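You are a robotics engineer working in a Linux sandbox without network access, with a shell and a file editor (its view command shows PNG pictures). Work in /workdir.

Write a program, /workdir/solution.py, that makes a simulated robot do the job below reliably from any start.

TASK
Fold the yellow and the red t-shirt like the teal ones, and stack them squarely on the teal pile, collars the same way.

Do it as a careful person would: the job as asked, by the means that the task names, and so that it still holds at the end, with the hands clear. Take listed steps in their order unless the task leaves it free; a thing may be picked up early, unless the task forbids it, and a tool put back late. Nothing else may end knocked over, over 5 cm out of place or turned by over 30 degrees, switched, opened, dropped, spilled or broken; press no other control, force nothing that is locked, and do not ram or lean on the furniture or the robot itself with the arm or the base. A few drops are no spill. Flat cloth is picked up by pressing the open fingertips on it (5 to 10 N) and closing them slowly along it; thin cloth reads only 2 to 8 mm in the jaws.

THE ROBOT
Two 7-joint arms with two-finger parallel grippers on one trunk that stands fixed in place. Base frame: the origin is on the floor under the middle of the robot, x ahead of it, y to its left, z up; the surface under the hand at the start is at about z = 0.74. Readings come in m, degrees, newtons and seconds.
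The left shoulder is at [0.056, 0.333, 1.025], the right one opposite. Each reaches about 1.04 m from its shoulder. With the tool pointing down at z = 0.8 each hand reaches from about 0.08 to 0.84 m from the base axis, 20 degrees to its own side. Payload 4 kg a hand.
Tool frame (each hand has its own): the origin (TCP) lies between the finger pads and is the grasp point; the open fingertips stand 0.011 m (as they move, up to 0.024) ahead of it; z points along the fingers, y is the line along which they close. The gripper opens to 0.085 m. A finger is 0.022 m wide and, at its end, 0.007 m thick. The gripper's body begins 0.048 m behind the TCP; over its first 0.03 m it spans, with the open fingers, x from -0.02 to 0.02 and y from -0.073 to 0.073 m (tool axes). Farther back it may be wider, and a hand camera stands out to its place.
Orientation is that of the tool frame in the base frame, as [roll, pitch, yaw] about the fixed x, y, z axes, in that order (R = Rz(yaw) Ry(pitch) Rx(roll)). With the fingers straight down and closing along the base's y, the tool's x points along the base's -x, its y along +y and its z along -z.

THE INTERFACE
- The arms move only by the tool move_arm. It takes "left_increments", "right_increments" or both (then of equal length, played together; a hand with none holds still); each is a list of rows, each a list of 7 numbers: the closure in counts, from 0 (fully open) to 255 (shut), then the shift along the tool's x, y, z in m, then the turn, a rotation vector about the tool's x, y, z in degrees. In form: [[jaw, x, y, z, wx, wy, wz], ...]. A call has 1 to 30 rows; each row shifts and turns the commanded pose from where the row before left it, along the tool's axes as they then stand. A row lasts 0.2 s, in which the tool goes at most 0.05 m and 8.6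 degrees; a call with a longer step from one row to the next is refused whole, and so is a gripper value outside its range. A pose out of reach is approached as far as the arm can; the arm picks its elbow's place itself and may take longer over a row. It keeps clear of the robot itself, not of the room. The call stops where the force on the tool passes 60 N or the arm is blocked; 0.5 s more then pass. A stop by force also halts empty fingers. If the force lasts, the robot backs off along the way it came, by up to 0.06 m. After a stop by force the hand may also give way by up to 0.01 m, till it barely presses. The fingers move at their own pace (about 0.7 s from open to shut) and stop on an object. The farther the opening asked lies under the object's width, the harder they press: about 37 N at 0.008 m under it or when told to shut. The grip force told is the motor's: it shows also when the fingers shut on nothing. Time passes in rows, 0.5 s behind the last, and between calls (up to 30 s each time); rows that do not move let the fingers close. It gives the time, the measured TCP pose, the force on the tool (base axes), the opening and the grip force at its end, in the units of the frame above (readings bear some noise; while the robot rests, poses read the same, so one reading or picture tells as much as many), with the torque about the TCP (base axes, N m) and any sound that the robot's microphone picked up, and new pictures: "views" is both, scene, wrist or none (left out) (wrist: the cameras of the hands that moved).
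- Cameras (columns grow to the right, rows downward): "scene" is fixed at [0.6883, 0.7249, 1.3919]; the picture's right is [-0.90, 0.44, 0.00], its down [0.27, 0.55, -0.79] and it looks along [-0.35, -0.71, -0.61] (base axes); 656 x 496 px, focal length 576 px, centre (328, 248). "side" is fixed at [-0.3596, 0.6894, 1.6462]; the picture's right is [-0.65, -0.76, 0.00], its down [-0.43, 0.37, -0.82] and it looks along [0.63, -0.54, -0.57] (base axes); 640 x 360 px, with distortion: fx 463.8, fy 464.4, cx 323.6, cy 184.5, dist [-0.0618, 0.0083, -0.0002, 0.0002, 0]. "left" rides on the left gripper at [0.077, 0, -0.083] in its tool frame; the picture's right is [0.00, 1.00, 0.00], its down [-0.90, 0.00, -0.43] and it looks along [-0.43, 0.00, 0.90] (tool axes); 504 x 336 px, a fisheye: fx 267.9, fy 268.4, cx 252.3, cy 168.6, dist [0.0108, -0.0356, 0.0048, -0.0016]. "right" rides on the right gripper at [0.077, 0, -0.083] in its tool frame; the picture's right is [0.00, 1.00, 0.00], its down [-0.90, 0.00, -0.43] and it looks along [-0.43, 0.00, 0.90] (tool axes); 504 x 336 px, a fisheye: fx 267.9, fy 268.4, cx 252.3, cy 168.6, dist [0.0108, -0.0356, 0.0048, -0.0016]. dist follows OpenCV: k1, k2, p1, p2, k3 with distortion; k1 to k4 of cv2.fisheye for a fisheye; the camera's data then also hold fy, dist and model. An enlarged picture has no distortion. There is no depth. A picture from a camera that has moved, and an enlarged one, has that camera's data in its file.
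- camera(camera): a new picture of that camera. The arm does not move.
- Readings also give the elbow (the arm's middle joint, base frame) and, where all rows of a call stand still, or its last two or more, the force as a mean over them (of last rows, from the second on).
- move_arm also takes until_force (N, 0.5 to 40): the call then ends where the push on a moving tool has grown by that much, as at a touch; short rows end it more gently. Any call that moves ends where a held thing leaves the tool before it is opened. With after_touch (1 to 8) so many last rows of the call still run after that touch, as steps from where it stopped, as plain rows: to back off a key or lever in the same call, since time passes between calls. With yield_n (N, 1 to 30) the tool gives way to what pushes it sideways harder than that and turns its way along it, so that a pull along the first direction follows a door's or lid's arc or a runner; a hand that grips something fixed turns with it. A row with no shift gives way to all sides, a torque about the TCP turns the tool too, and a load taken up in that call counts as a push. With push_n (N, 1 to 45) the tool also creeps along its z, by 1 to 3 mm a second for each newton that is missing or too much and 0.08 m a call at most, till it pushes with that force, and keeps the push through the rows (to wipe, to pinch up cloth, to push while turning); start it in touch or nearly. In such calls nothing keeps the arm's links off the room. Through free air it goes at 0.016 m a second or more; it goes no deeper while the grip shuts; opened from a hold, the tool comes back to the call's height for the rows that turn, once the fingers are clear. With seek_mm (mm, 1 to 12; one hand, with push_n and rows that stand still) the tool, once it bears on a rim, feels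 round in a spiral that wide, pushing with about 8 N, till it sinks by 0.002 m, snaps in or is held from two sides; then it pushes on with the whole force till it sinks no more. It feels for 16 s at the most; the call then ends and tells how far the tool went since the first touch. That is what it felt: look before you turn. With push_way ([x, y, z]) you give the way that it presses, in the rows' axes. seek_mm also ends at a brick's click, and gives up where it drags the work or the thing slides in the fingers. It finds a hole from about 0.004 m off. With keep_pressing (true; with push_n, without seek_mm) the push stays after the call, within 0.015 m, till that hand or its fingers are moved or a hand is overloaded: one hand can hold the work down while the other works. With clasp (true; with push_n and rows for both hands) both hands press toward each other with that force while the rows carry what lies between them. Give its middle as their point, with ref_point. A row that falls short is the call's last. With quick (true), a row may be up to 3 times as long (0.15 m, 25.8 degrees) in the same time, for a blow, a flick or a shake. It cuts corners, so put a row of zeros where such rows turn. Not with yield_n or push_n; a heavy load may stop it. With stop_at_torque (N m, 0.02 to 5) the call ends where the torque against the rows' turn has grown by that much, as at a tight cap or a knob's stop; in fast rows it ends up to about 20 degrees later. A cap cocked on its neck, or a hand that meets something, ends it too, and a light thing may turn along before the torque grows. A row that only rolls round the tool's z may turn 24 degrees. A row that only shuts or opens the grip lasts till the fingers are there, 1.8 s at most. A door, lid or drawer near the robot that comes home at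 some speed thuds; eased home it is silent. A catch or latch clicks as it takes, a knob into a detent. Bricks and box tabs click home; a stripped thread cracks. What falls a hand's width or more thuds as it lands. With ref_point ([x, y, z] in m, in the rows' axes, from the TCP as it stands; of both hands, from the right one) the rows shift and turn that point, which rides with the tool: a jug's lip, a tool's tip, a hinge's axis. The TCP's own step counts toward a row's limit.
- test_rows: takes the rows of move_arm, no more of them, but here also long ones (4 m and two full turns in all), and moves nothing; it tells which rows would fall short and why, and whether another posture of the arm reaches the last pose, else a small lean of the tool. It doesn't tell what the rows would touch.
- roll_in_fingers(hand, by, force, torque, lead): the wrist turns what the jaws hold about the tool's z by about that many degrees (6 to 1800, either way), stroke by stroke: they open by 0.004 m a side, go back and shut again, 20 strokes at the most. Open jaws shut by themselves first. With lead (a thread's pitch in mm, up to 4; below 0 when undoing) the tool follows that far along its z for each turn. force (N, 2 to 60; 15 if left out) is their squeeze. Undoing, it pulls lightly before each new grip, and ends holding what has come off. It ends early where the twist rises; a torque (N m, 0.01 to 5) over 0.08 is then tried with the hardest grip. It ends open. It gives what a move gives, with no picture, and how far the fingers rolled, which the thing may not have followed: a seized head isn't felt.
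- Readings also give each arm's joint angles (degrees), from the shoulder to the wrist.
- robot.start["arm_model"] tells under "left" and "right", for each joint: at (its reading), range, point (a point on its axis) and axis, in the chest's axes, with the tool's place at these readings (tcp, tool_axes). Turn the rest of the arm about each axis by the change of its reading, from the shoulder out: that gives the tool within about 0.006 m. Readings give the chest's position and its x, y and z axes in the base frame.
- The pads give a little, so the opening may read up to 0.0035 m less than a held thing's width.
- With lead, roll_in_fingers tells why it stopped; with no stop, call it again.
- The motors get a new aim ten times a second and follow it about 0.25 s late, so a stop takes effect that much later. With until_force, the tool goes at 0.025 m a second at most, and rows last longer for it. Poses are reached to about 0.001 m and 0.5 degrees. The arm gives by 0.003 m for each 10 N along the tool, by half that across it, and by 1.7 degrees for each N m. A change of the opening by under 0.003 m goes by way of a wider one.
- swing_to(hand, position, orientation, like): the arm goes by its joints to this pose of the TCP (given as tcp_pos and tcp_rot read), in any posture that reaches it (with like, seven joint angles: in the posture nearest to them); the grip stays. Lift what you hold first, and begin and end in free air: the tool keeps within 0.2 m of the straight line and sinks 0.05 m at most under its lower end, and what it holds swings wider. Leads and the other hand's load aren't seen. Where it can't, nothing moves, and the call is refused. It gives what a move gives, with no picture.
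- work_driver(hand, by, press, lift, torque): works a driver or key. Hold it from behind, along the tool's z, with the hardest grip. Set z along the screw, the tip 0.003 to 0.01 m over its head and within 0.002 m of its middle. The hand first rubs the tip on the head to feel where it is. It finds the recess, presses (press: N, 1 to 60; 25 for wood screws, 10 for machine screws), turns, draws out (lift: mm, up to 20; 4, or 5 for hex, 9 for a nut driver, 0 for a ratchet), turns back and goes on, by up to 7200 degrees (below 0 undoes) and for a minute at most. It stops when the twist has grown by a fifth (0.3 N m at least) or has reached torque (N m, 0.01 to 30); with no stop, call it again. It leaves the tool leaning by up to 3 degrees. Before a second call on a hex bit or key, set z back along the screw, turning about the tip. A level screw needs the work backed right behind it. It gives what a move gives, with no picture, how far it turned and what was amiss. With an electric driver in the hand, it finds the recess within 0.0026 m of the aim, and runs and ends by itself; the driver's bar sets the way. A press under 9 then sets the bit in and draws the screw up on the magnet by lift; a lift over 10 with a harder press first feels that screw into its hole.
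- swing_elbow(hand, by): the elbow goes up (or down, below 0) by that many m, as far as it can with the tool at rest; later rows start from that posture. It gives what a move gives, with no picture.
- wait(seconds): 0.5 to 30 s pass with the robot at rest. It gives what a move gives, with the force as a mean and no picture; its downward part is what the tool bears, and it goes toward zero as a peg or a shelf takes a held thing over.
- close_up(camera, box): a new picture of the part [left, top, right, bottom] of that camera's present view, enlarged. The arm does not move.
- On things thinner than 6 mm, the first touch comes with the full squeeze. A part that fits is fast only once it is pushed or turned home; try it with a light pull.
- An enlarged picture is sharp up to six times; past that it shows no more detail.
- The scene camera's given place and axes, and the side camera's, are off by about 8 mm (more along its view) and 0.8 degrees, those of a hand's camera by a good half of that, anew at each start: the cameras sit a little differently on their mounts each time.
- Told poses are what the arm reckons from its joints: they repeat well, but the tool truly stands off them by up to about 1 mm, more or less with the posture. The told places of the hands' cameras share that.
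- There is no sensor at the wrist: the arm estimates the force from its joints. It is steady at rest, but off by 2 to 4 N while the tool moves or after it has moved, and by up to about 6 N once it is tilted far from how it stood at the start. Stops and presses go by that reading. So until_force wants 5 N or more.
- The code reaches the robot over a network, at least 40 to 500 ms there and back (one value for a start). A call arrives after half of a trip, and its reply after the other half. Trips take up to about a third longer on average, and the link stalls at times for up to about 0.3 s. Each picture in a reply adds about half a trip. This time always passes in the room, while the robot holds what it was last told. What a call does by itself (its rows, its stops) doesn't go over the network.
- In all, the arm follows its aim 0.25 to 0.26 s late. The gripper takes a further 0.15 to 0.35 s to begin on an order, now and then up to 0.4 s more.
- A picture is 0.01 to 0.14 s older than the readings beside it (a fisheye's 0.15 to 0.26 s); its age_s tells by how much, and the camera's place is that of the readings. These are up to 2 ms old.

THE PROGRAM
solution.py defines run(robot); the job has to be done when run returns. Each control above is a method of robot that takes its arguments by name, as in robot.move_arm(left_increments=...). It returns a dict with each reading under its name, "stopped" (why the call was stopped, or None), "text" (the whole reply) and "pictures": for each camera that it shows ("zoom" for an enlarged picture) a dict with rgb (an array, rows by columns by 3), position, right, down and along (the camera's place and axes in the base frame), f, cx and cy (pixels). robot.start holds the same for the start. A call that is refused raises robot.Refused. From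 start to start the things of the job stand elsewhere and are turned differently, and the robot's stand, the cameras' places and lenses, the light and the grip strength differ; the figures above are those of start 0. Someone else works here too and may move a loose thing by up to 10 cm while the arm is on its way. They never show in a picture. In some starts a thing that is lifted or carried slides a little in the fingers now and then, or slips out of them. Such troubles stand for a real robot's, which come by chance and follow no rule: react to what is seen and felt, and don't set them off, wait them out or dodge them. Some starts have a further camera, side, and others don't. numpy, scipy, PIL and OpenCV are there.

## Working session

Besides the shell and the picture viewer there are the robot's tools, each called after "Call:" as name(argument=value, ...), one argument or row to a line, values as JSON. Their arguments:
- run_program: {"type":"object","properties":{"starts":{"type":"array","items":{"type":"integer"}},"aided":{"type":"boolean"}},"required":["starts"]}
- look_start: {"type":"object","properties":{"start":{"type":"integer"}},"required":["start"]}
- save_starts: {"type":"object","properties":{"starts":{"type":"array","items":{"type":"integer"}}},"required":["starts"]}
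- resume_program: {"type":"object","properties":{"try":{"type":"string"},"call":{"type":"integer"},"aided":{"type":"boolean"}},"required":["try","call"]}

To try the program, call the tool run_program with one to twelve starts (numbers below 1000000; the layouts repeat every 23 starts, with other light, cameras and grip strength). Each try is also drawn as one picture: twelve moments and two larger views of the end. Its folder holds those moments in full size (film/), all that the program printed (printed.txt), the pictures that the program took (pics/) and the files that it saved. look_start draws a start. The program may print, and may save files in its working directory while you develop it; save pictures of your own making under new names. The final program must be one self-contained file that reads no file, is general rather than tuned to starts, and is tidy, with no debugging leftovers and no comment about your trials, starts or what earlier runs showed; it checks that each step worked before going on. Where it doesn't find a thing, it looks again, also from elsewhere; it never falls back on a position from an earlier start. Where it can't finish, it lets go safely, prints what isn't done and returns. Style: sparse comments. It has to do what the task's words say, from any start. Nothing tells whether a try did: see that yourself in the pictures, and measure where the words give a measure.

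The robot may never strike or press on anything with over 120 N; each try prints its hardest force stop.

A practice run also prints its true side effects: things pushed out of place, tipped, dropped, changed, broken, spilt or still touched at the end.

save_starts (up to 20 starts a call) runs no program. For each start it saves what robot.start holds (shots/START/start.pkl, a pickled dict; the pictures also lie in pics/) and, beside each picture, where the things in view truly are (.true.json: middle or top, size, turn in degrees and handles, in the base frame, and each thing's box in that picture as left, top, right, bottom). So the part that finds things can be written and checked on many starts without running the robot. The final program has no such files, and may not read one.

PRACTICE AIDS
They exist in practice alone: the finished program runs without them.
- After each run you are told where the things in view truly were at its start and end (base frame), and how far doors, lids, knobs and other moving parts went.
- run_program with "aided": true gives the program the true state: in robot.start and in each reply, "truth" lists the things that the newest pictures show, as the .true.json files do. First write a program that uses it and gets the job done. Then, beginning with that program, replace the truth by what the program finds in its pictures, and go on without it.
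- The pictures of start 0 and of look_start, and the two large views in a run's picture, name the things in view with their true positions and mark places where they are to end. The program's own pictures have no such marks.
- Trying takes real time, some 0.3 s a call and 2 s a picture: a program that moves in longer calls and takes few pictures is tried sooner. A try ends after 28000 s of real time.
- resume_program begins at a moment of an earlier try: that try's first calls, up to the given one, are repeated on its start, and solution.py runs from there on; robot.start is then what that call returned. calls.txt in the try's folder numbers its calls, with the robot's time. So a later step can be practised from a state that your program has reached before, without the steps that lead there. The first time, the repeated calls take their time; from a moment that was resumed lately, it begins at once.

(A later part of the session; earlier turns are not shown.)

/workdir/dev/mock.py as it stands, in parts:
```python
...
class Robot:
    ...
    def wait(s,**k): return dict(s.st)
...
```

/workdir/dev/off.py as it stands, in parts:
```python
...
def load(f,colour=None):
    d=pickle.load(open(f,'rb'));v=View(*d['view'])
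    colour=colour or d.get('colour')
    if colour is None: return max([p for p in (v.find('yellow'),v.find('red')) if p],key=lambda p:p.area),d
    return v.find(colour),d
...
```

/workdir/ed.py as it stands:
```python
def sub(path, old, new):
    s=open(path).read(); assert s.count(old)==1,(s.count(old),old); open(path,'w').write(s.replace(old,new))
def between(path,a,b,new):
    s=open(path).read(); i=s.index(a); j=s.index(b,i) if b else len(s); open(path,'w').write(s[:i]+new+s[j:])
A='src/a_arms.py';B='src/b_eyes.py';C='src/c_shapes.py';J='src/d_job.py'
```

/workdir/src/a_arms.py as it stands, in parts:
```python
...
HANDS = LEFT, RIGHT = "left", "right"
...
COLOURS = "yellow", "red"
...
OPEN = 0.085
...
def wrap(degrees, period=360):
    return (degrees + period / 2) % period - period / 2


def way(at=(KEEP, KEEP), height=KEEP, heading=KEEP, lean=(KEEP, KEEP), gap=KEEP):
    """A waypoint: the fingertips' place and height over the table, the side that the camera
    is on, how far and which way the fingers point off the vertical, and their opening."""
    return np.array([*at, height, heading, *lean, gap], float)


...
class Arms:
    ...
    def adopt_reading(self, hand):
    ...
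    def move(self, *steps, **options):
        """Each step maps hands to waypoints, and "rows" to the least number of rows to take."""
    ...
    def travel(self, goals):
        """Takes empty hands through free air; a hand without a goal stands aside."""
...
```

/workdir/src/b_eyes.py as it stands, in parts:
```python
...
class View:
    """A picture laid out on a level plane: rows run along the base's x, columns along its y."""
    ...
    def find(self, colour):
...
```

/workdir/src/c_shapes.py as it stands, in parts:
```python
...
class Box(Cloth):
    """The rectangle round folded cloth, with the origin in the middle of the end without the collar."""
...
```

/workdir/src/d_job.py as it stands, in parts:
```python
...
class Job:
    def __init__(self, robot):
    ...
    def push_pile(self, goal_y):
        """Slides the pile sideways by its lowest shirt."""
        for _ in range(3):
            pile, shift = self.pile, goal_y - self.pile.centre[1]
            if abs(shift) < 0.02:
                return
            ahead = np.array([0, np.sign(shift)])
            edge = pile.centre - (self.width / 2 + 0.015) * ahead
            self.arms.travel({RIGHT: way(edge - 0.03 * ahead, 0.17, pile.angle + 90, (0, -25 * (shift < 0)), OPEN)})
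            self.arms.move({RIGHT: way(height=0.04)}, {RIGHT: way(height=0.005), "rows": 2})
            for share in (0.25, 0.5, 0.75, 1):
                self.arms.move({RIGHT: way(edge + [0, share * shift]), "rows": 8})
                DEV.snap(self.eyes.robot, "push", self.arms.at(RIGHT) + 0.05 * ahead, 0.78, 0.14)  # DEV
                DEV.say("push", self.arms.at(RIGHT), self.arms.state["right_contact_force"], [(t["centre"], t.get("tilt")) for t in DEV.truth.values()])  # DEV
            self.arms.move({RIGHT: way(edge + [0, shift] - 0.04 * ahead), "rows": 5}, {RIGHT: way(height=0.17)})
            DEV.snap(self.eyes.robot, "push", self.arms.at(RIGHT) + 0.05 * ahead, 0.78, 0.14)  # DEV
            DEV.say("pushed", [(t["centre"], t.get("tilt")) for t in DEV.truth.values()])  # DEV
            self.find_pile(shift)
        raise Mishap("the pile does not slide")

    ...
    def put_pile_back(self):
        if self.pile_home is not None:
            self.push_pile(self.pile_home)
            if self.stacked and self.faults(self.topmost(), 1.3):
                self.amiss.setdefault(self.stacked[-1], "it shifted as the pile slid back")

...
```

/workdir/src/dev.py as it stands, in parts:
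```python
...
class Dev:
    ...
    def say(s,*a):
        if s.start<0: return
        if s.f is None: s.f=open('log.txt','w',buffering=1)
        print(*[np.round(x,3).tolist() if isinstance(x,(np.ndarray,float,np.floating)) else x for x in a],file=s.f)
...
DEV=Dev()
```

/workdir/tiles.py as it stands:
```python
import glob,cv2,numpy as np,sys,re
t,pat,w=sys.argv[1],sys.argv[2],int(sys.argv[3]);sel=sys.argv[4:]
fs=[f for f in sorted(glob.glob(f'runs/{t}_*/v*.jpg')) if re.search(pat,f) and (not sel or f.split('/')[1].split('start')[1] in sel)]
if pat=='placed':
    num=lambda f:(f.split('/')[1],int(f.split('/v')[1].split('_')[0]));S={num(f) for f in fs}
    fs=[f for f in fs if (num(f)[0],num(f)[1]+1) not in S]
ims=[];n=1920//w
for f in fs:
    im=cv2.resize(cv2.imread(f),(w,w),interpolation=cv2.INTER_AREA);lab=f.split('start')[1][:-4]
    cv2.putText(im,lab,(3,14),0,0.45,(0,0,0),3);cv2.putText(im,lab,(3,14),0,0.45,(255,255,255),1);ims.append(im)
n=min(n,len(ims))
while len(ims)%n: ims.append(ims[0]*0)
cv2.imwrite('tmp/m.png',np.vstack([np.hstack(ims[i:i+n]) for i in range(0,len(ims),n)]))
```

```bash
cd /workdir && cat src/b_eyes.py src/c_shapes.py src/dev.py build.sh; cat src/0* 2>/dev/null
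```

```text
PIXEL = 0.001


def project(picture, points):
    ray = points - np.float32(picture["position"])
    x, y, z = (ray @ np.float32(picture[axis]) for axis in ("right", "down", "along"))
    if picture.get("model") == "fisheye":
        radius = np.hypot(x, y) + 1e-9
        angle = np.minimum(np.arctan2(radius, z), 1.4)
        scale = angle * np.polyval([*picture["dist"][::-1], 1], angle ** 2) / radius
    else:
        scale = 1 / np.maximum(z, 1e-3)
    columns = picture["cx"] + picture["f"] * x * scale
    rows = picture["cy"] + picture.get("fy", picture["f"]) * y * scale
    return np.float32(columns), np.float32(rows)


class View:
    """A picture laid out on a level plane: rows run along the base's x, columns along its y."""

    def __init__(self, picture, low, high, level, table_tint=None, pixel=PIXEL):
        self.low, self.pixel = np.array(low, float), pixel
        x, y = np.float32(np.mgrid[low[0]:high[0]:pixel, low[1]:high[1]:pixel])
        columns, rows = project(picture, np.dstack([x, y, np.full_like(x, level)]))
        self.rgb = cv2.remap(picture["rgb"], columns, rows, cv2.INTER_CUBIC)
        self.seen = self.rgb.any(axis=2)
        log = np.log(cv2.GaussianBlur(np.float32(self.rgb), (0, 0), 1.2) + 6)
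        tint = log[..., :2] - log[..., 1:]
        sample = tint[::4, ::4][self.seen[::4, ::4]]
        if table_tint is not None:
            sample = np.vstack([sample[np.linalg.norm(sample - table_tint, axis=1) < 0.15], table_tint])
        self.table_tint = np.float32(np.median(sample, axis=0))
        # Glare and shade change the table's warmth but hardly its hue.
        self.hue = (tint - self.table_tint) @ np.float32([-0.62, 0.78])
        self.warmth = (tint - self.table_tint) @ np.float32([0.78, 0.62])

    def likeness(self, colour):
        if isinstance(colour, tuple):
            return np.max([self.likeness(one) for one in colour], axis=0)
        if colour == "yellow":
            return np.where(self.warmth > -0.25, self.hue / 0.44, 0)
        if colour == "red":
            return np.where(self.warmth > -0.12, self.hue / -0.32, 0)
        return np.minimum(self.warmth / -0.7, self.hue / 0.28)

    def find(self, colour):
        likeness = self.likeness(colour)
        mask = cv2.morphologyEx(np.uint8((likeness > 0.5) & self.seen), cv2.MORPH_OPEN, np.ones((3, 3)))
        labels, _ = ndimage.label(cv2.morphologyEx(mask, cv2.MORPH_CLOSE, np.ones((5, 5))))
        sizes = np.bincount(labels[(likeness > 0.7) & (labels > 0)], minlength=1)
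        if sizes.max() * self.pixel ** 2 < 0.004:
            return None
        return Patch(self, colour, ndimage.binary_fill_holes(labels == sizes.argmax()))

    def sample(self, image, points):
        cells = np.moveaxis((np.asarray(points) - self.low) / self.pixel, -1, 0)
        return ndimage.map_coordinates(image, cells, output=np.float32, order=1, mode="nearest")


class Patch:
    """The silhouette of a piece of cloth."""

    def __init__(self, view, colour, mask):
        self.view, self.colour, self.mask = view, colour, mask
        contour = max(cv2.findContours(np.uint8(mask), cv2.RETR_EXTERNAL, cv2.CHAIN_APPROX_NONE)[0], key=len)
        outline = view.low + contour[:, 0, ::-1] * view.pixel
        self.outline = ndimage.gaussian_filter1d(outline, 2, axis=0, mode="wrap")
        self.points = view.low + np.argwhere(mask[::2, ::2]) * 2 * view.pixel
        self.centre = self.points.mean(axis=0)
        self.area = mask.sum() * view.pixel ** 2
        self.low, self.high = self.outline.min(axis=0), self.outline.max(axis=0)
        self.whole = not (mask & ~ndimage.binary_erosion(view.seen | mask, iterations=4)).any()
        inside, outside = (cv2.distanceTransform(np.uint8(m), cv2.DIST_L2, 5) for m in (mask, ~mask))
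        self.depths = (inside - outside) * view.pixel

    def depth(self, points):
        return self.view.sample(self.depths, points)

    def shows_print(self):
        brightness = self.view.rgb.max(axis=2)
        foreign = self.mask & (self.view.likeness(self.colour) < 0.2) & (brightness < 250)
        foreign &= brightness > 0.6 * np.median(brightness[self.mask])
        return ndimage.binary_opening(foreign, iterations=3).sum() * self.view.pixel ** 2 > 0.0004

    def extreme(self, direction):
        return self.outline[np.argmax(self.outline @ direction)]

    def diameter(self):
        ends = [(self.extreme(toward(a)), self.extreme(-toward(a))) for a in range(0, 180, 3)]
        return max(ends, key=distance)

    def far_corners(self, first, second):
        """The two points that make the largest quadrilateral with two given ones."""
        out = unit(across(second - first))
        out *= np.sign(out @ (self.centre - first))
        corners = [self.extreme(out + unit(first - second)), self.extreme(out + unit(second - first))]
        for _, (i, start) in itertools.product(range(4), enumerate((first, second))):
            normal = across(corners[1 - i] - start)
            corners[i] = self.extreme(normal * np.sign(normal @ (2 * start - first - second)))
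        return corners

    def grip(self, point):
        """The nearest point of the outline with the direction that leads from it into the cloth."""
        point = self.outline[np.argmin(np.linalg.norm(self.outline - point, axis=1))]
        around = self.points[np.linalg.norm(self.points - point, axis=1) < 0.045]
        return point, unit(around.mean(axis=0) - point)


class Eyes:
    """Looks at the table from above with the hands' cameras."""

    def __init__(self, robot, arms):
        self.robot, self.arms = robot, arms
        self.offset = {h: np.zeros(2) for h in HANDS}
        self.middle = (arms.at(LEFT) + arms.at(RIGHT)) / 2
        self.tint = {h: View(robot.start["pictures"][h], self.middle - 0.15, self.middle + 0.15,
                             arms.table).table_tint for h in HANDS}

    def view(self, hand, picture, low, high, height, pixel=PIXEL):
        shift = self.offset[hand] @ [picture["right"], picture["down"]]
        picture = {**picture, "position": picture["position"] + shift}
        DEV.view(hand, picture, low, high, self.arms.table + height, self.tint[hand], pixel)  # DEV
        return View(picture, low, high, self.arms.table + height, self.tint[hand], pixel)

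    def hover(self, hand, over, heading=0, height=0.48):
        """Holds the camera over a place, looking down."""
        goal = way(over - 0.03 * toward(heading), height, heading, 26 * toward(heading), OPEN)
        self.arms.travel({hand: goal})

    def wide_view(self, hand):
        picture = self.robot.camera(camera=hand)["pictures"][hand]
        y = picture["position"][1]
        return picture, self.view(hand, picture, (0.1, y - 0.8), (1.1, y + 0.8), 0.025, 0.003)

    def search(self, colour):
        for forward, hand in itertools.product((0, 0.17, -0.12), (RIGHT, LEFT)):
            self.hover(hand, self.middle + [forward, 0.2 * SIDE[hand]])
            patch = self.wide_view(hand)[1].find(colour)
            if patch:
                return patch
        raise Mishap(f"nothing {colour} is in sight")

    def calibrate(self, hand, colour, over):
        """A thing must lie at the same place when the camera is turned half round."""
        centres, axes = [], []
        for heading in (-90 * SIDE[hand], 90 * SIDE[hand]):
            self.hover(hand, over, heading + bearing(over - self.arms.shoulder[hand][:2]), 0.42)
            picture, view = self.wide_view(hand)
            patch = view.find(colour)
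            if not patch or not patch.whole:
                return False
            centres.append(patch.centre)
            axes.append(np.array([picture["right"], picture["down"]])[:, :2].T)
        offset = np.linalg.solve(axes[0] - axes[1], centres[1] - centres[0])
        DEV.say("calib", hand, offset)  # DEV
        if np.linalg.norm(offset) > 0.02:
            return False
        self.offset[hand] += offset
        return True

    def close_view(self, hand, low, high, height):
        y = (low[1] + high[1]) / 2
        self.hover(hand, np.array([low[0] + 0.07, y]))
        lens = self.robot.start["pictures"][hand]
        box = [lens["cx"] - 0.52 * lens["f"], 0, lens["cx"] + 0.52 * lens["f"], lens["cy"] + 0.3 * lens["f"]]
        picture = self.robot.close_up(camera=hand, box=[int(b) for b in box])["pictures"]["zoom"]
        return self.view(hand, picture, (low[0] - 0.08, y - 0.34), (low[0] + 0.56, y + 0.34), height)

    def look(self, colour, low, high, hand=None, height=0.005):
        """The silhouette of the cloth that is expected between two corners."""
        patch = None
        for _ in range(3):
            far_left = (low[1] + high[1]) / 2 > self.middle[1] + 0.12
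            patch = self.close_view(hand or (LEFT if far_left else RIGHT), low, high, height).find(colour)
            if patch and patch.whole and patch.low[0] > low[0] - 0.05:
                break
            patch = patch or self.search(colour)
            low, high = patch.low, patch.high
        return patch


# Half the outline of a flat t-shirt: distance from the hem, distance from the middle line.
HEM_CORNER, ARMPIT, CUFF, SLEEVE_TIP = (0, 0.154), (0.265, 0.154), (0.256, 0.193), (0.34, 0.235)
SHOULDER, COLLAR_TIP = (0.397, 0.135), (0.432, 0.052)
HALF_OUTLINE = np.array([(0, 0), HEM_CORNER, ARMPIT, CUFF, SLEEVE_TIP, SHOULDER, (0.419, 0.068),
                         COLLAR_TIP, (0.422, 0.03), (0.42, 0)])
OUTLINE = np.vstack([HALF_OUTLINE, HALF_OUTLINE[::-1] * [1, -1]])


def trace(corners, step=0.006):
    corners = np.array(corners)
    return np.vstack([np.linspace(a, b, int(np.linalg.norm(b - a) / step) + 1, endpoint=False)
                      for a, b in zip(corners, corners[1:])])


class Frame:
    """Axes on the table: along a shirt toward its collar, and to the side."""

    def __init__(self, origin, angle):
        self.origin, self.angle = np.array(origin), wrap(angle)
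        self.along = toward(angle)
        self.side = across(self.along)

    def place(self, points):
        return self.origin + np.asarray(points) @ [self.along, self.side]

    def local(self, points):
        return (points - self.origin) @ np.array([self.along, self.side]).T

    def bounds(self, patch):
        return np.percentile(self.local(patch.outline), [1, 99], axis=0)


class Cloth(Frame):
    """A silhouette measured in such axes."""

    def __init__(self, patch, origin, angle):
        super().__init__(origin, angle)
        self.patch, self.colour, self.outline = patch, patch.colour, self.local(patch.outline)

    def hem_corner(self, sign):
        return self.outline[np.argmax(self.outline @ [-1.2, sign])]

    def sleeve_tip(self, sign):
        return self.outline[np.argmax(self.outline @ [0.3, sign])]

    def edge(self, sign, lengths):
        """How far the cloth reaches to one side, at these distances from the hem."""
        close = abs(np.subtract.outer(lengths, self.outline[:, 0])) < 0.008
        return np.where(close, sign * self.outline[:, 1], 0).max(axis=-1)

    def end(self, sign, offsets):
        """How far along the cloth ends, at the collar (1) or opposite (-1), at these distances from the middle."""
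        close = abs(np.subtract.outer(offsets, self.outline[:, 1])) < 0.002
        return sign * np.where(close, sign * self.outline[:, 0], -0.1).max(axis=-1)

    def collar(self):
        """How far to the side of the middle line the neckline lies."""
        offsets, shifts = np.arange(-0.07, 0.071, 0.004), np.arange(-0.04, 0.041, 0.002)
        neckline = np.interp(abs(offsets), *HALF_OUTLINE[:4:-1, ::-1].T)
        slanted = neckline + np.outer(np.linspace(-0.2, 0.2, 11), offsets)
        gaps = self.end(1, np.add.outer(shifts, offsets))[:, None] - slanted
        gaps -= np.median(gaps, axis=2, keepdims=True)
        return shifts[np.minimum(abs(gaps), 0.008).sum(axis=2).min(axis=1).argmin()]


class Shirt(Cloth):
    """The flat outline where it agrees best with a silhouette; sides that are folded in are left out."""

    def __init__(self, patch, expected=None, folded=()):
        guess = np.append(expected.origin, expected.angle) if expected else self.rough_fit(patch)
        outline = trace(OUTLINE)
        for sign in folded:
            outline = outline[sign * outline[:, 1] < 0.07]

        def misfit(change):
            x, y, angle = guess + change * [0.01, 0.01, 3]
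            depth = patch.depth(Frame((x, y), angle).place(outline))
            return -np.mean(1 / (1 + (depth / 0.009) ** 2))

        best = optimize.minimize(misfit, np.zeros(3), method="Nelder-Mead",
                                 options={"initial_simplex": np.eye(4, 3) - 0.25, "xatol": 0.03})
        x, y, angle = guess + best.x * [0.01, 0.01, 3]
        super().__init__(patch, (x, y), angle)
        body = np.mgrid[0.005:0.4:0.01, -0.145:0.15:0.01].reshape(2, -1).T
        self.cover = np.mean(self.depth(body) > 0)
        polygon = np.float32(OUTLINE)
        self.spill = np.mean([cv2.pointPolygonTest(polygon, tuple(p), True) < -0.015
                              for p in self.local(patch.points[::29])])

    @staticmethod
    def rough_fit(patch, cell=0.005, size=141):
        middle = np.array([0.22, 0])
        cloth = np.zeros((size + 60, size + 60), np.float32)
        cells = np.int32(np.round((patch.points - patch.centre) / cell)) + len(cloth) // 2
        cloth[tuple(np.clip(cells, 0, len(cloth) - 1).T)] = 1
        fits = []
        for angle in range(0, 360, 4):
            shape = np.zeros((size, size), np.uint8)
            corners = Frame((0, 0), angle).place(OUTLINE - middle) / cell + size // 2
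            cv2.fillPoly(shape, [np.int32(np.round(corners[:, ::-1]))], 1)
            shape = np.float32(shape)
            scores = cv2.matchTemplate(cloth, 1.1 * shape - cv2.GaussianBlur(shape, (0, 0), 3), cv2.TM_CCORR)
            shift = np.array(np.unravel_index(scores.argmax(), scores.shape)) - 30
            fits.append((scores.max(), *(patch.centre + shift * cell - middle[0] * toward(angle)), angle))
        return np.array(max(fits)[1:])

    def depth(self, points):
        return self.patch.depth(self.place(points))

    def support(self, *corners, sign=1, slack=0.013):
        """The share of a stretch of the outline that the cloth's edge follows."""
        return np.mean(abs(self.depth(trace(corners) * [1, sign])) < slack)

    def shoulder(self, sign):
        lengths = np.arange(0.3, 0.42, 0.002)
        covered = self.depth(np.c_[lengths, np.full_like(lengths, sign * SHOULDER[1])]) > 0
        return np.array([lengths[covered].max(initial=0.3), sign * SHOULDER[1]])

    def side_support(self, sign):
        return np.array([self.support(*ends, sign=sign) for ends in
                         ((SHOULDER, COLLAR_TIP), ((0, 0), HEM_CORNER), (HEM_CORNER, (0.22, HEM_CORNER[1])))])

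    def side_is_open(self, sign):
        return (self.cover > 0.85 and self.spill < 0.04 and self.support(SHOULDER, COLLAR_TIP, sign=sign, slack=0.02) > 0.8
                and np.linalg.norm(self.hem_corner(sign) * [1, sign] - HEM_CORNER) < 0.035)

    def misfit(self, sign):
        """How far the cloth's edge strays from the flat outline, leaving out the other side's sleeve."""
        body = ((0.407, 0.105), COLLAR_TIP), ((0, 0), (0, 0.14)), ((0.01, ARMPIT[1]), (0.2, ARMPIT[1]))
        stretches = [trace(ends) * [1, side] for ends in body for side in (1, -1)]
        stretches.append(trace((CUFF, SLEEVE_TIP, SHOULDER)) * [1, sign])
        return np.sqrt(np.mean([np.mean(self.depth(stretch) ** 2) for stretch in stretches]))

    def tuck(self, sign):
        """How far from the middle line a sleeve is doubled back."""
        return self.edge(sign, 0.33) - sign * self.collar()


class Box(Cloth):
    """The rectangle round folded cloth, with the origin in the middle of the end without the collar."""

    def __init__(self, patch, angle=None):
        steps = np.roll(patch.outline, 20, axis=0) - patch.outline
        square = np.degrees(np.angle(np.sum((steps @ [1, 1j]) ** 4))) / 4
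        if angle is None:
            square += 90 * (np.ptp(patch.outline @ toward(square)) < np.ptp(patch.outline @ toward(square + 90)))
            lengths = patch.points @ toward(square)
            blunt_ahead = np.sum(lengths > lengths.max() - 0.015) > np.sum(lengths < lengths.min() + 0.015)
            angle = square + 180 * blunt_ahead
        frame = Frame(patch.centre, angle + wrap(square - angle, 90))
        points = frame.local(patch.points)
        # Stretching the inner quantiles gives the sides without what sticks out.
        low, high = np.percentile(points, [5, 95], axis=0)
        back, right = low - (high - low) / 18
        self.width = (high - low)[1] / 0.9
        self.length = points[:, 0].max() - back
        super().__init__(patch, frame.place((back, right + self.width / 2)), frame.angle)
        self.centre = self.place((self.length / 2, 0))
        self.overhang = max(abs(self.outline[:, 1]).max() - self.width / 2, -self.outline[:, 0].min())

    def collar_on_top(self):
        """Where the two arcs of the collar's band are centred, and how clearly they show."""
        shade = -np.log(np.float32(self.patch.view.rgb).sum(axis=2) + 10)
        lines = cv2.GaussianBlur(shade, (0, 0), 1.8) - cv2.GaussianBlur(shade, (0, 0), 4)
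        lines = np.tanh(lines / (3 * np.median(abs(lines[self.patch.mask])))) * (self.patch.depths > 0.004)
        arcs = np.vstack([radius * toward(np.arange(120, 241, 4)).T for radius in (0.038, 0.055)])
        centres = np.mgrid[self.length - 0.06:self.length + 0.02:0.002, -0.06:0.06:0.002].reshape(2, -1).T
        scores = self.patch.view.sample(lines, self.place(centres[:, None] + arcs)).mean(axis=1)
        return centres[scores.argmax()], scores.max()


import os, pickle, time, traceback
cv2.setNumThreads(1);np.set_printoptions(suppress=True,precision=3,linewidth=200)
class Dev:
    def __init__(s):
        s.f=None;s.truth={};s.n=0;s.calls=0;s.t0=time.time();s.last=None;s.k=0
        try: s.start=int(os.getcwd().split('start')[-1])
        except Exception: s.start=-1
    def say(s,*a):
        if s.start<0: return
        if s.f is None: s.f=open('log.txt','w',buffering=1)
        print(*[np.round(x,3).tolist() if isinstance(x,(np.ndarray,float,np.floating)) else x for x in a],file=s.f)
    def view(s,hand,picture,low,high,level,tint,pixel):
        s.last=[(picture,low,high,level,tint,pixel)]+(s.last or [])[:4]
    def show(s,tag,patch,marks=(),lines=(),**extra):
        if s.start<0: return
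        s.k+=1;name=f'v{s.k:02d}_{tag}';v=patch.view;im=v.rgb[...,::-1].copy()
        px=lambda p:tuple(int(round(q)) for q in ((np.array(p)-v.low)/v.pixel)[::-1])
        for l in lines: cv2.polylines(im,[np.array([px(p) for p in l])],True,(255,255,255),1,cv2.LINE_AA)
        for p,n in marks: cv2.circle(im,px(p),5,(255,60,0),2);cv2.line(im,px(p),px(p+0.03*np.array(n)),(255,60,0),2)
        r=np.ptp(patch.outline,axis=0).max()/2+0.04;c=(patch.low+patch.high)/2;a,b=np.array(px(c-r))+200,np.array(px(c+r))+200
        cv2.imwrite(name+'.jpg',np.pad(im,((200,200),(200,200),(0,0)))[max(a[1],0):b[1],max(a[0],0):b[0]])
        pickle.dump(dict(view=next(l for l in s.last if np.allclose(l[1],v.low)),truth=s.truth,colour=patch.colour,**extra),open(name+'.pkl','wb'))
        s.say('SHOW',name,patch.colour,'call',s.calls,*[x for kv in extra.items() for x in kv],'top',s.truth.get(str(patch.colour),{}).get('top_z'))
    def snap(s,robot,tag,xy,z,r=0.2):
        if s.start<0: return
        p=robot.start['pictures']['scene'];P=np.append(xy,z);c,w=project(p,P);d=r*p['f']/np.linalg.norm(P-p['position'])
        im=robot.close_up(camera='scene',box=[int(max(c-d,0)),int(max(w-d,0)),int(min(c+d,p['rgb'].shape[1])),int(min(w+d,p['rgb'].shape[0]))])['pictures']['zoom']['rgb']
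        s.k+=1;cv2.imwrite(f'v{s.k:02d}_{tag}.jpg',im[...,::-1])
        if 0:
            q=robot.camera(camera='right')['pictures']['right'];s.k+=1;cv2.imwrite(f'v{s.k:02d}_wrist.jpg',q['rgb'][...,::-1]);pickle.dump((q,s.truth),open(f'w{s.k:02d}.pk','wb'))
    def wrap(s,robot):
        class P:
            start=robot.start;Refused=robot.Refused
            def __getattr__(p,name):
                def f(**k):
                    try: st=getattr(robot,name)(**k)
                    except robot.Refused as e: s.say('REFUSED',name,str(e));raise
                    s.calls+=1
                    for t in st.get('truth') or []: s.truth[t['name'].split()[0]+(str(round(t['centre'][2],2)) if 'teal' in t['name'] else '')]=t
                    if name=='move_arm':
                        s.say(f"  [{s.calls}] n{len(k.get('left_increments') or k.get('right_increments'))} t={st['time']} real={time.time()-s.t0:.0f}",*[f"{h[0]} {np.round(st[h+'_tcp_pos'],3)} e{np.round((st[h+'_tcp_pos']-s.arms.pose[h][0])*1000).astype(int)} w{st[h+'_gripper_width']*1000:.1f} F{np.round(st[h+'_contact_force']).astype(int)} q{np.round(st[h+'_joint angles']).astype(int)}" for h in ('left','right') if h+'_increments' in k],
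                          *[l[:200] for l in st['text'].split('\n') if not l.startswith(('left_','right_','time','chest','left joints','right joints','truth'))])
                    if 'right_elbow' in st and st['right_elbow'][1]<getattr(s,'elbow',-.45): s.elbow=st['right_elbow'][1];s.say('elbow',s.elbow,'call',s.calls)
                    if 'leant' in st['text']: s.say('LEANT',s.calls)
                    if name=='swing_elbow': s.say(f"  [{s.calls}] elbow t={st['time']}",st['right_elbow'],st['right_tcp_pos'])
                    if name=='swing_to': s.say(f"  [{s.calls}] swing t={st['time']}",k['hand'],np.round(k['like']),np.round(st[k['hand']+'_joint angles']),st['stopped'])
                    return st
                return f
        return P()
DEV=Dev()
cd /workdir; cat src/a_arms.py src/dev.py src/b_eyes.py src/c_shapes.py src/d_job.py $1 > solution.py; python3 -c "import ast;ast.parse(open(\"solution.py\").read())"
```

```bash
cd /workdir && python3 tiles.py 031 push 400 61 && ls runs/031_start61 | head -80; sed -n 325,346p runs/031_start61/calls.txt | cut -c1-200
```

```text
calls.txt
film
film.png
log.txt
pics
printed.txt
solution.py
v01_pile.jpg
v01_pile.pkl
v02_push.jpg
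v03_push.jpg
v04_push.jpg
v05_push.jpg
v06_push.jpg
v07_pile.jpg
v07_pile.pkl
v08_lay.jpg
v08_lay.pkl
v09_lay.jpg
v09_lay.pkl
v10_side.jpg
v10_side.pkl
v11_side.jpg
v11_side.pkl
v12_fold.jpg
v12_fold.pkl
v13_fold.jpg
v13_fold.pkl
v14_strip.jpg
v14_strip.pkl
v15_turned.jpg
v15_turned.pkl
v16_pile.jpg
v16_pile.pkl
v17_carry.jpg
v17_carry.pkl
v18_hang.jpg
v19_placed.jpg
v19_placed.pkl
v20_placed.jpg
v20_placed.pkl
v21_end.jpg
v22_lay.jpg
v22_lay.pkl
v23_lay.jpg
v23_lay.pkl
v24_side.jpg
v24_side.pkl
v25_side.jpg
v25_side.pkl
v26_fold.jpg
v26_fold.pkl
v27_fold.jpg
v27_fold.pkl
v28_strip.jpg
v28_strip.pkl
v29_turned.jpg
v29_turned.pkl
v30_pile.jpg
v30_pile.pkl
v31_placed.jpg
v31_placed.pkl
v32_carry.jpg
v32_carry.pkl
v33_hang.jpg
v34_placed.jpg
v34_placed.pkl
v35_placed.jpg
v35_placed.pkl
v36_end.jpg
v37_push.jpg
v38_push.jpg
v39_push.jpg
v40_push.jpg
v41_push.jpg
v42_pile.jpg
v42_pile.pkl
v43_placed.jpg
v43_placed.pkl
325 972.4 s close_up
326 972.6 s close_up
327 976.8 s swing_to
328 977.8 s move_arm
329 979.4 s move_arm
330 981.6 s move_arm
331 981.7 s close_up
332 984.0 s move_arm
333 984.1 s close_up
334 986.4 s move_arm
335 986.5 s close_up
336 988.9 s move_arm
337 989.0 s close_up
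338 991.5 s move_arm
339 991.7 s close_up
340 996.7 s swing_to
341 997.5 s move_arm
342 997.6 s close_up
343 998.5 s move_arm
344 998.7 s close_up
```

View /workdir/tmp/m.png

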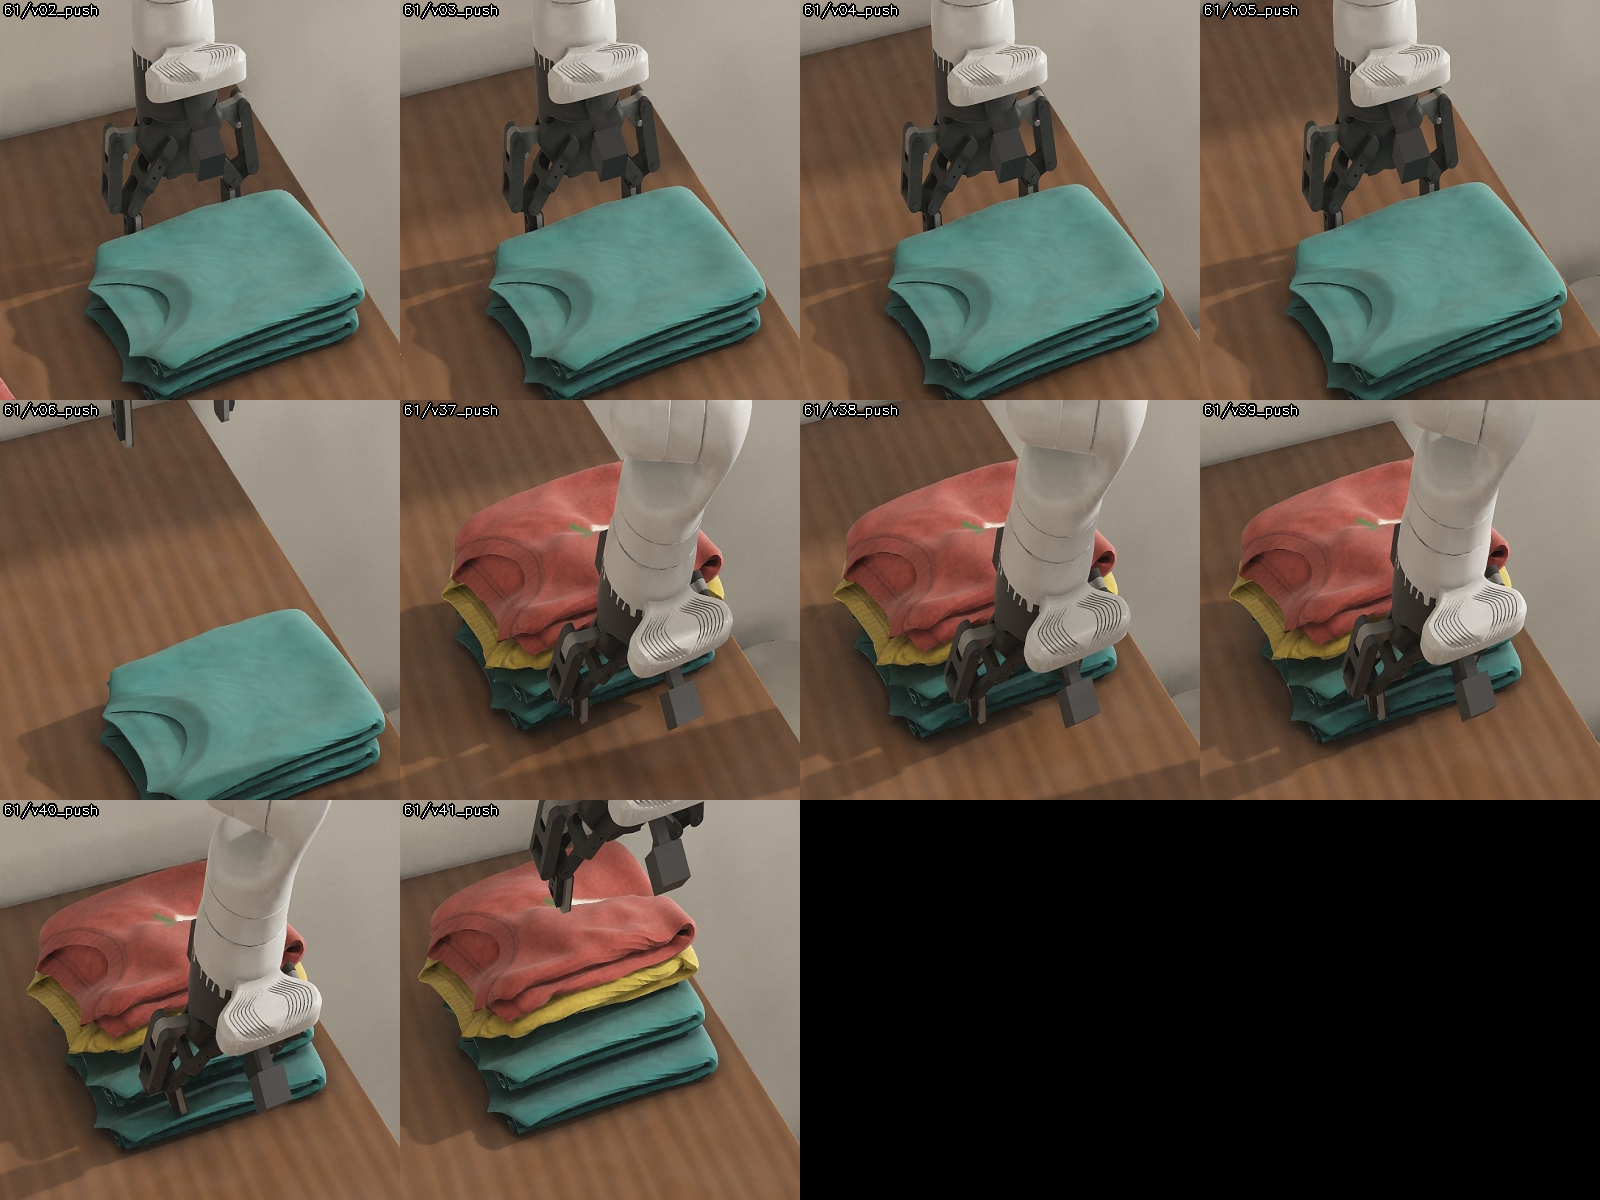

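```bash
cd /workdir && sed -n 366,385p runs/031_start61/log.txt | cut -c1-260; cat runs/031_start61/printed.txt
```

```text
SHOW v35_placed red call 325 size [0.216, 0.18, 0.004] off [-0.0, -0.0, -0.006, 0.002] turn 0.277 collar [0.214, 0.004] pile [0.381, -0.488, 5.34] top 0.835
  [327] swing t=976.8 right [-7.0, 19.0, -34.0, 118.0, 37.0, 64.0, 47.0] [-8.0, 20.0, -34.0, 118.0, 38.0, 64.0, 47.0] None
  [328] n1 t=977.8 real=3082 l [0.47  0.33  1.043] e[0 0 0] w34.8 F[ 0  1 -1] q[-1 15 -1 90  0 76  0] r [ 0.381 -0.348  0.926] e[0 0 0] w85.2 F[ 0  2 -1] q[ -8  20 -34 118  38  63  47]
  [329] n5 t=979.4 real=3083 r [ 0.379 -0.35   0.76 ] e[-1 -1 -1] w85.2 F[0 1 0] q[  4  42 -20 126  62  43  17]
  [330] n8 t=981.6 real=3109 r [ 0.381 -0.439  0.765] e[0 1 4] w86.9 F[1 6 8] q[ -7  40 -14 130  72  36  22]
push [0.381, -0.445] [0.9, 5.8, 8.0] [([0.367, -0.541, 0.793], None), ([0.368, -0.54, 0.815], None), ([0.381, -0.541, 0.771], 0), ([0.392, -0.538, 0.75], 0), ([0.744, -0.17, 0.551], 0)]
  [332] n8 t=984.0 real=3143 r [ 0.382 -0.498  0.767] e[1 3 6] w87.2 F[ 0 12 13] q[-14  39 -10 130  78  32  27]
push [0.381, -0.506] [0.3, 11.5, 13.2] [([0.37, -0.611, 0.793], None), ([0.372, -0.609, 0.815], None), ([0.384, -0.601, 0.771], 0), ([0.393, -0.593, 0.75], 0), ([0.744, -0.17, 0.551], 0)]
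  [334] n8 t=986.4 real=3174 r [ 0.384 -0.558  0.769] e[3 5 8] w88.1 F[ 0 13 20] q[-23  39  -8 128  82  29  34]
push [0.381, -0.568] [-0.1, 13.0, 20.3] [([0.373, -0.682, 0.793], None), ([0.374, -0.681, 0.815], None), ([0.385, -0.662, 0.771], 0), ([0.389, -0.646, 0.75], 0), ([0.744, -0.17, 0.551], 0)]
  [336] n8 t=988.9 real=3201 r [ 0.387 -0.618  0.771] e[ 6  7 10] w87.6 F[ 3 16 22] q[-31  39  -6 124  82  25  44]
push [0.381, -0.629] [3.1, 15.8, 22.2] [([0.374, -0.751, 0.792], None), ([0.375, -0.75, 0.815], None), ([0.387, -0.723, 0.771], 0), ([0.389, -0.697, 0.75], 0), ([0.744, -0.17, 0.551], 0)]
  [338] n9 t=991.5 real=3221 r [ 0.381 -0.585  0.926] e[ 0  0 -1] w85.2 F[-2  2 -1] q[-42  19 -27 117  47  48  80]
pushed [([0.375, -0.735, 0.792], None), ([0.375, -0.735, 0.815], None), ([0.387, -0.706, 0.771], 0), ([0.39, -0.679, 0.75], 0), ([0.744, -0.17, 0.551], 0)]
  [340] swing t=996.7 right [-53.0, 17.0, 35.0, 60.0, -36.0, 102.0, 78.0] [-54.0, 16.0, 33.0, 60.0, -36.0, 102.0, 77.0] None
  [341] n1 t=997.5 real=3232 l [0.47  0.33  1.043] e[0 0 0] w34.8 F[ 2  1 -2] q[-1 14 -1 90  0 75  0] r [ 0.302 -0.732  1.234] e[0 0 0] w85.2 F[0 1 2] q[-54  16  33  60 -36 102  77]
SHOW v42_pile ('teal', 'yellow', 'red') call 342 centre [0.389, -0.716] angle 4.961 size [0.223, 0.224] top None
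  [343] n1 t=998.5 real=3234 l [0.47  0.33  1.043] e[0 0 0] w34.8 F[ 1  0 -1] q[-1 15 -1 90  0 75  0] r [ 0.304 -0.717  1.234] e[0 0 0] w85.2 F[0 2 0] q[-52  14  33  64 -34  99  76]
SHOW v43_placed red call 344 size [0.217, 0.179, 0.004] off [-0.005, -0.023, -0.008, -0.022] turn 1.745 collar [0.215, 0.002] pile [0.389, -0.716, 4.961] top 0.836
```

```bash
cd /workdir && grep -HE '^push|^pushed' runs/030_start*/log.txt | cut -c1-260; grep -n -A16 "def push_pile" tmp/d_job_030.py | cut -c1-200; ls shots dev; grep -E "calib|survey|bounds" runs/031_start61/log.txt runs/031_start84/log.txt; sed -n 414,430p runs/031_start66/log.txt | cut -c1-300
```

```text
runs/030_start43/log.txt:push [0.38, -0.398] [3.0, 1.1, 2.4] [([0.361, -0.495, 0.795], None), ([0.675, -0.637, 0.766], None), ([0.38, -0.495, 0.771], 0), ([0.393, -0.496, 0.75], 0), ([0.744, -0.07, 0.551], 0)]
runs/030_start43/log.txt:push [0.38, -0.442] [3.7, 0.8, 2.2] [([0.361, -0.539, 0.795], None), ([0.675, -0.637, 0.766], None), ([0.381, -0.539, 0.771], 0), ([0.393, -0.541, 0.75], 0), ([0.744, -0.07, 0.551], 0)]
runs/030_start43/log.txt:push [0.38, -0.486] [3.8, 1.3, 2.4] [([0.363, -0.583, 0.795], None), ([0.675, -0.637, 0.766], None), ([0.383, -0.582, 0.771], 0), ([0.395, -0.585, 0.75], 0), ([0.744, -0.07, 0.551], 0)]
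runs/030_start43/log.txt:push [0.38, -0.53] [4.4, 0.7, 1.9] [([0.365, -0.628, 0.795], None), ([0.675, -0.637, 0.766], None), ([0.384, -0.627, 0.771], 0), ([0.396, -0.629, 0.75], 0), ([0.744, -0.07, 0.551], 0)]
53:    def push_pile(self, goal_y):
54-        """Slides the pile sideways by its lowest shirt."""
55-        for _ in range(3):
56-            pile, shift = self.pile, goal_y - self.pile.centre[1]
57-            if abs(shift) < 0.02:
58-                return
59-            ahead = np.array([0, np.sign(shift)])
60-            edge = pile.centre - (self.width / 2 + 0.015) * ahead
61-            self.arms.travel({RIGHT: way(edge - 0.03 * ahead, 0.17, pile.angle + 90, (0, -22 * (shift < 0)), OPEN)})
62-            self.arms.move({RIGHT: way(height=0.04)}, {RIGHT: way(height=0.005), "rows": 2})
63-            for share in (0.1, 0.4, 0.7, 1) * bool(self.stacked):  # DEV
64-                self.arms.move({RIGHT: way(edge + [0, share * shift]), "rows": 6})  # DEV
65-                DEV.snap(self.eyes.robot, "push", self.arms.at(RIGHT) + 0.05 * ahead, 0.78, 0.14)  # DEV
66-                DEV.say("push", self.arms.at(RIGHT), self.arms.state["right_contact_force"], [(t["centre"], t.get("tilt")) for t in DEV.truth.values()])  # DEV
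67-            self.arms.move({RIGHT: way(edge + [0, shift]), "rows": 20}, {"rows": 1},
68-                           {RIGHT: way(edge + [0, shift] - 0.04 * ahead)}, {RIGHT: way(height=0.17)})
69-            self.find_pile(shift)
dev:
chk_col.py
e1.py
e10.py
e11.py
e12.py
e2.py
e20.py
e3.py
e4.py
e5.py
e6.py
e7.py
e8.py
e9.py
edges.py
folds.py
hems.py
lib0.py
lib1.py
mock.py
neck.py
neck2.py
off.py
pinches.py
placed.py
seq.py
shoulders.py
sides.py
sizes.py
slant.py
t_fit.py
tuck.py

shots:
0
1
10
11
12
13
14
15
16
17
18
19
2
20
21
22
3
4
5
6
7
8
9
runs/031_start61/log.txt:calib left [-0.002, 0.0]
runs/031_start61/log.txt:calib right [0.004, -0.001]
runs/031_start61/log.txt:bounds [[-0.113, -0.092], [0.11, 0.092]]
runs/031_start61/log.txt:survey 0.74 0.04 [0.481, -0.059]
runs/031_start84/log.txt:calib left [0.006, 0.001]
runs/031_start84/log.txt:calib right [0.002, -0.005]
runs/031_start84/log.txt:bounds [[-0.114, -0.092], [0.109, 0.092]]
runs/031_start84/log.txt:survey 0.74 0.038 [0.481, -0.06]
push [0.379, -0.417] [-0.5, 4.9, 8.0] [([0.366, -0.516, 0.793], None), ([0.363, -0.515, 0.815], None), ([0.38, -0.512, 0.771], 0), ([0.393, -0.512, 0.75], 0)]
  [366] n8 t=1114.2 real=3407 r [ 0.379 -0.446  0.763] e[1 3 3] w86.5 F[ 1  6 11] q[ -8  40 -14 131  74  35  22]
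push [0.379, -0.454] [1.1, 5.9, 11.4] [([0.366, -0.556, 0.793], None), ([0.363, -0.555, 0.815], None), ([0.381, -0.548, 0.771], 0), ([0.393, -0.547, 0.75], 0)]
  [368] n8 t=1116.8 real=3425 r [ 0.379 -0.484  0.764] e[0 3 3] w87.1 F[ 1  8 13] q[-13  39 -11 131  78  32  24]
push [0.379, -0.491] [0.9, 7.5, 12.6] [([0.366, -0.597, 0.793], None), ([0.363, -0.597, 0.815], None), ([0.381, -0.586, 0.771], 0), ([0.394, -0.583, 0.75], 0)]
  [370] n8 t=1119.3 real=3446 r [ 0.379 -0.521  0.764] e[1 3 4] w87.6 F[ 1  7 11] q[-18  39  -9 130  82  30  28]
push [0.379, -0.528] [0.8, 7.2, 11.2] [([0.367, -0.643, 0.793], None), ([0.363, -0.642, 0.815], None), ([0.38, -0.623, 0.771], 0), ([0.391, -0.619, 0.75], 0)]
  [372] n9 t=1120.9 real=3451 r [ 0.377 -0.51   0.759] e[  -2  -26 -167] w85.1 F[0 0 2] q[-16  40  -9 130  81  31  26] stopped in row 4 (right hand): the held thing left the tool; the commanded pose is now the measured one
  [373] n8 t=1123.2 real=3452 l [0.47  0.33  1.042] e[0 1 0] w40.0 F[0 1 0] q[-1 15 -1 90  0 75  0] r [ 0.377 -0.51   0.956] e[0 0 1] w85.1 F[ 0 -2  2] q[-35  13 -30 118  39  55  76]
```

Call:
save_starts(
  starts=[84],
)

```text
shots/84: start.pkl, pics/000_scene.true.json, pics/000_right.true.json, pics/000_left.true.json, pics/000_side.true.json
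```

```bash
cd /workdir && sed -n 312,320p runs/031_start84/calls.txt && python3 - <<'E'
from ed import *
sub(J,'''            self.arms.travel({RIGHT: way(edge - 0.03 * ahead, 0.17, pile.angle + 90, (0, -25 * (shift < 0)), OPEN)})
            self.arms.move({RIGHT: way(height=0.04)}, {RIGHT: way(height=0.005), "rows": 2})''',
'''            self.arms.travel({RIGHT: way(edge - 0.03 * ahead, 0.17, pile.angle + 90, (0, -LEAN * (shift < 0)), OPEN)})
            self.arms.move({RIGHT: way(height=0.04)}, {RIGHT: way(height=LOW), "rows": 2})''')
E
cat > dev/e30.py <<'E'
LEAN,LOW=22,0.002
def run(robot):
    st=pickle.load(open('/workdir/shots/84/start.pkl','rb'))
    robot=DEV.wrap(robot)
    class A: pass
    now=robot.wait(seconds=0.5)
    type(robot).start={**st,**{k:v for k,v in now.items() if k!='pictures'}}
    job=Job.__new__(Job)
    type(robot).start=st
    job.__init__(robot)
    job.arms.state=now
    for h in HANDS: job.arms.adopt_reading(h)
    job.eyes.offset={LEFT:np.array([.006,.001]),RIGHT:np.array([.002,-.005])}
    job.centre=job.eyes.middle=np.array([.481,-.06]);job.teal_height=.038
    job.length,job.width=.222,.18;job.bounds=np.array([[-0.114, -0.092], [0.109, 0.092]])
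    d=pickle.load(open('/workdir/runs/031_start84/v16_pile.pkl','rb'))
    job.pile=Box(View(*d['view']).find('teal'),4)
    job.stacked=list(COLOURS);job.amiss={};job.pile_home=-.736
    try:
        job.put_pile_back()
    except Exception: DEV.say(traceback.format_exc())
    print(job.amiss)
E
sh build.sh dev/e30.py
```

```text
312 932.1 s swing_to
313 932.9 s move_arm
314 933.0 s close_up
315 933.2 s close_up
316 937.4 s swing_to
317 938.2 s move_arm
318 939.8 s move_arm
319 942.1 s move_arm
320 942.2 s close_up
```

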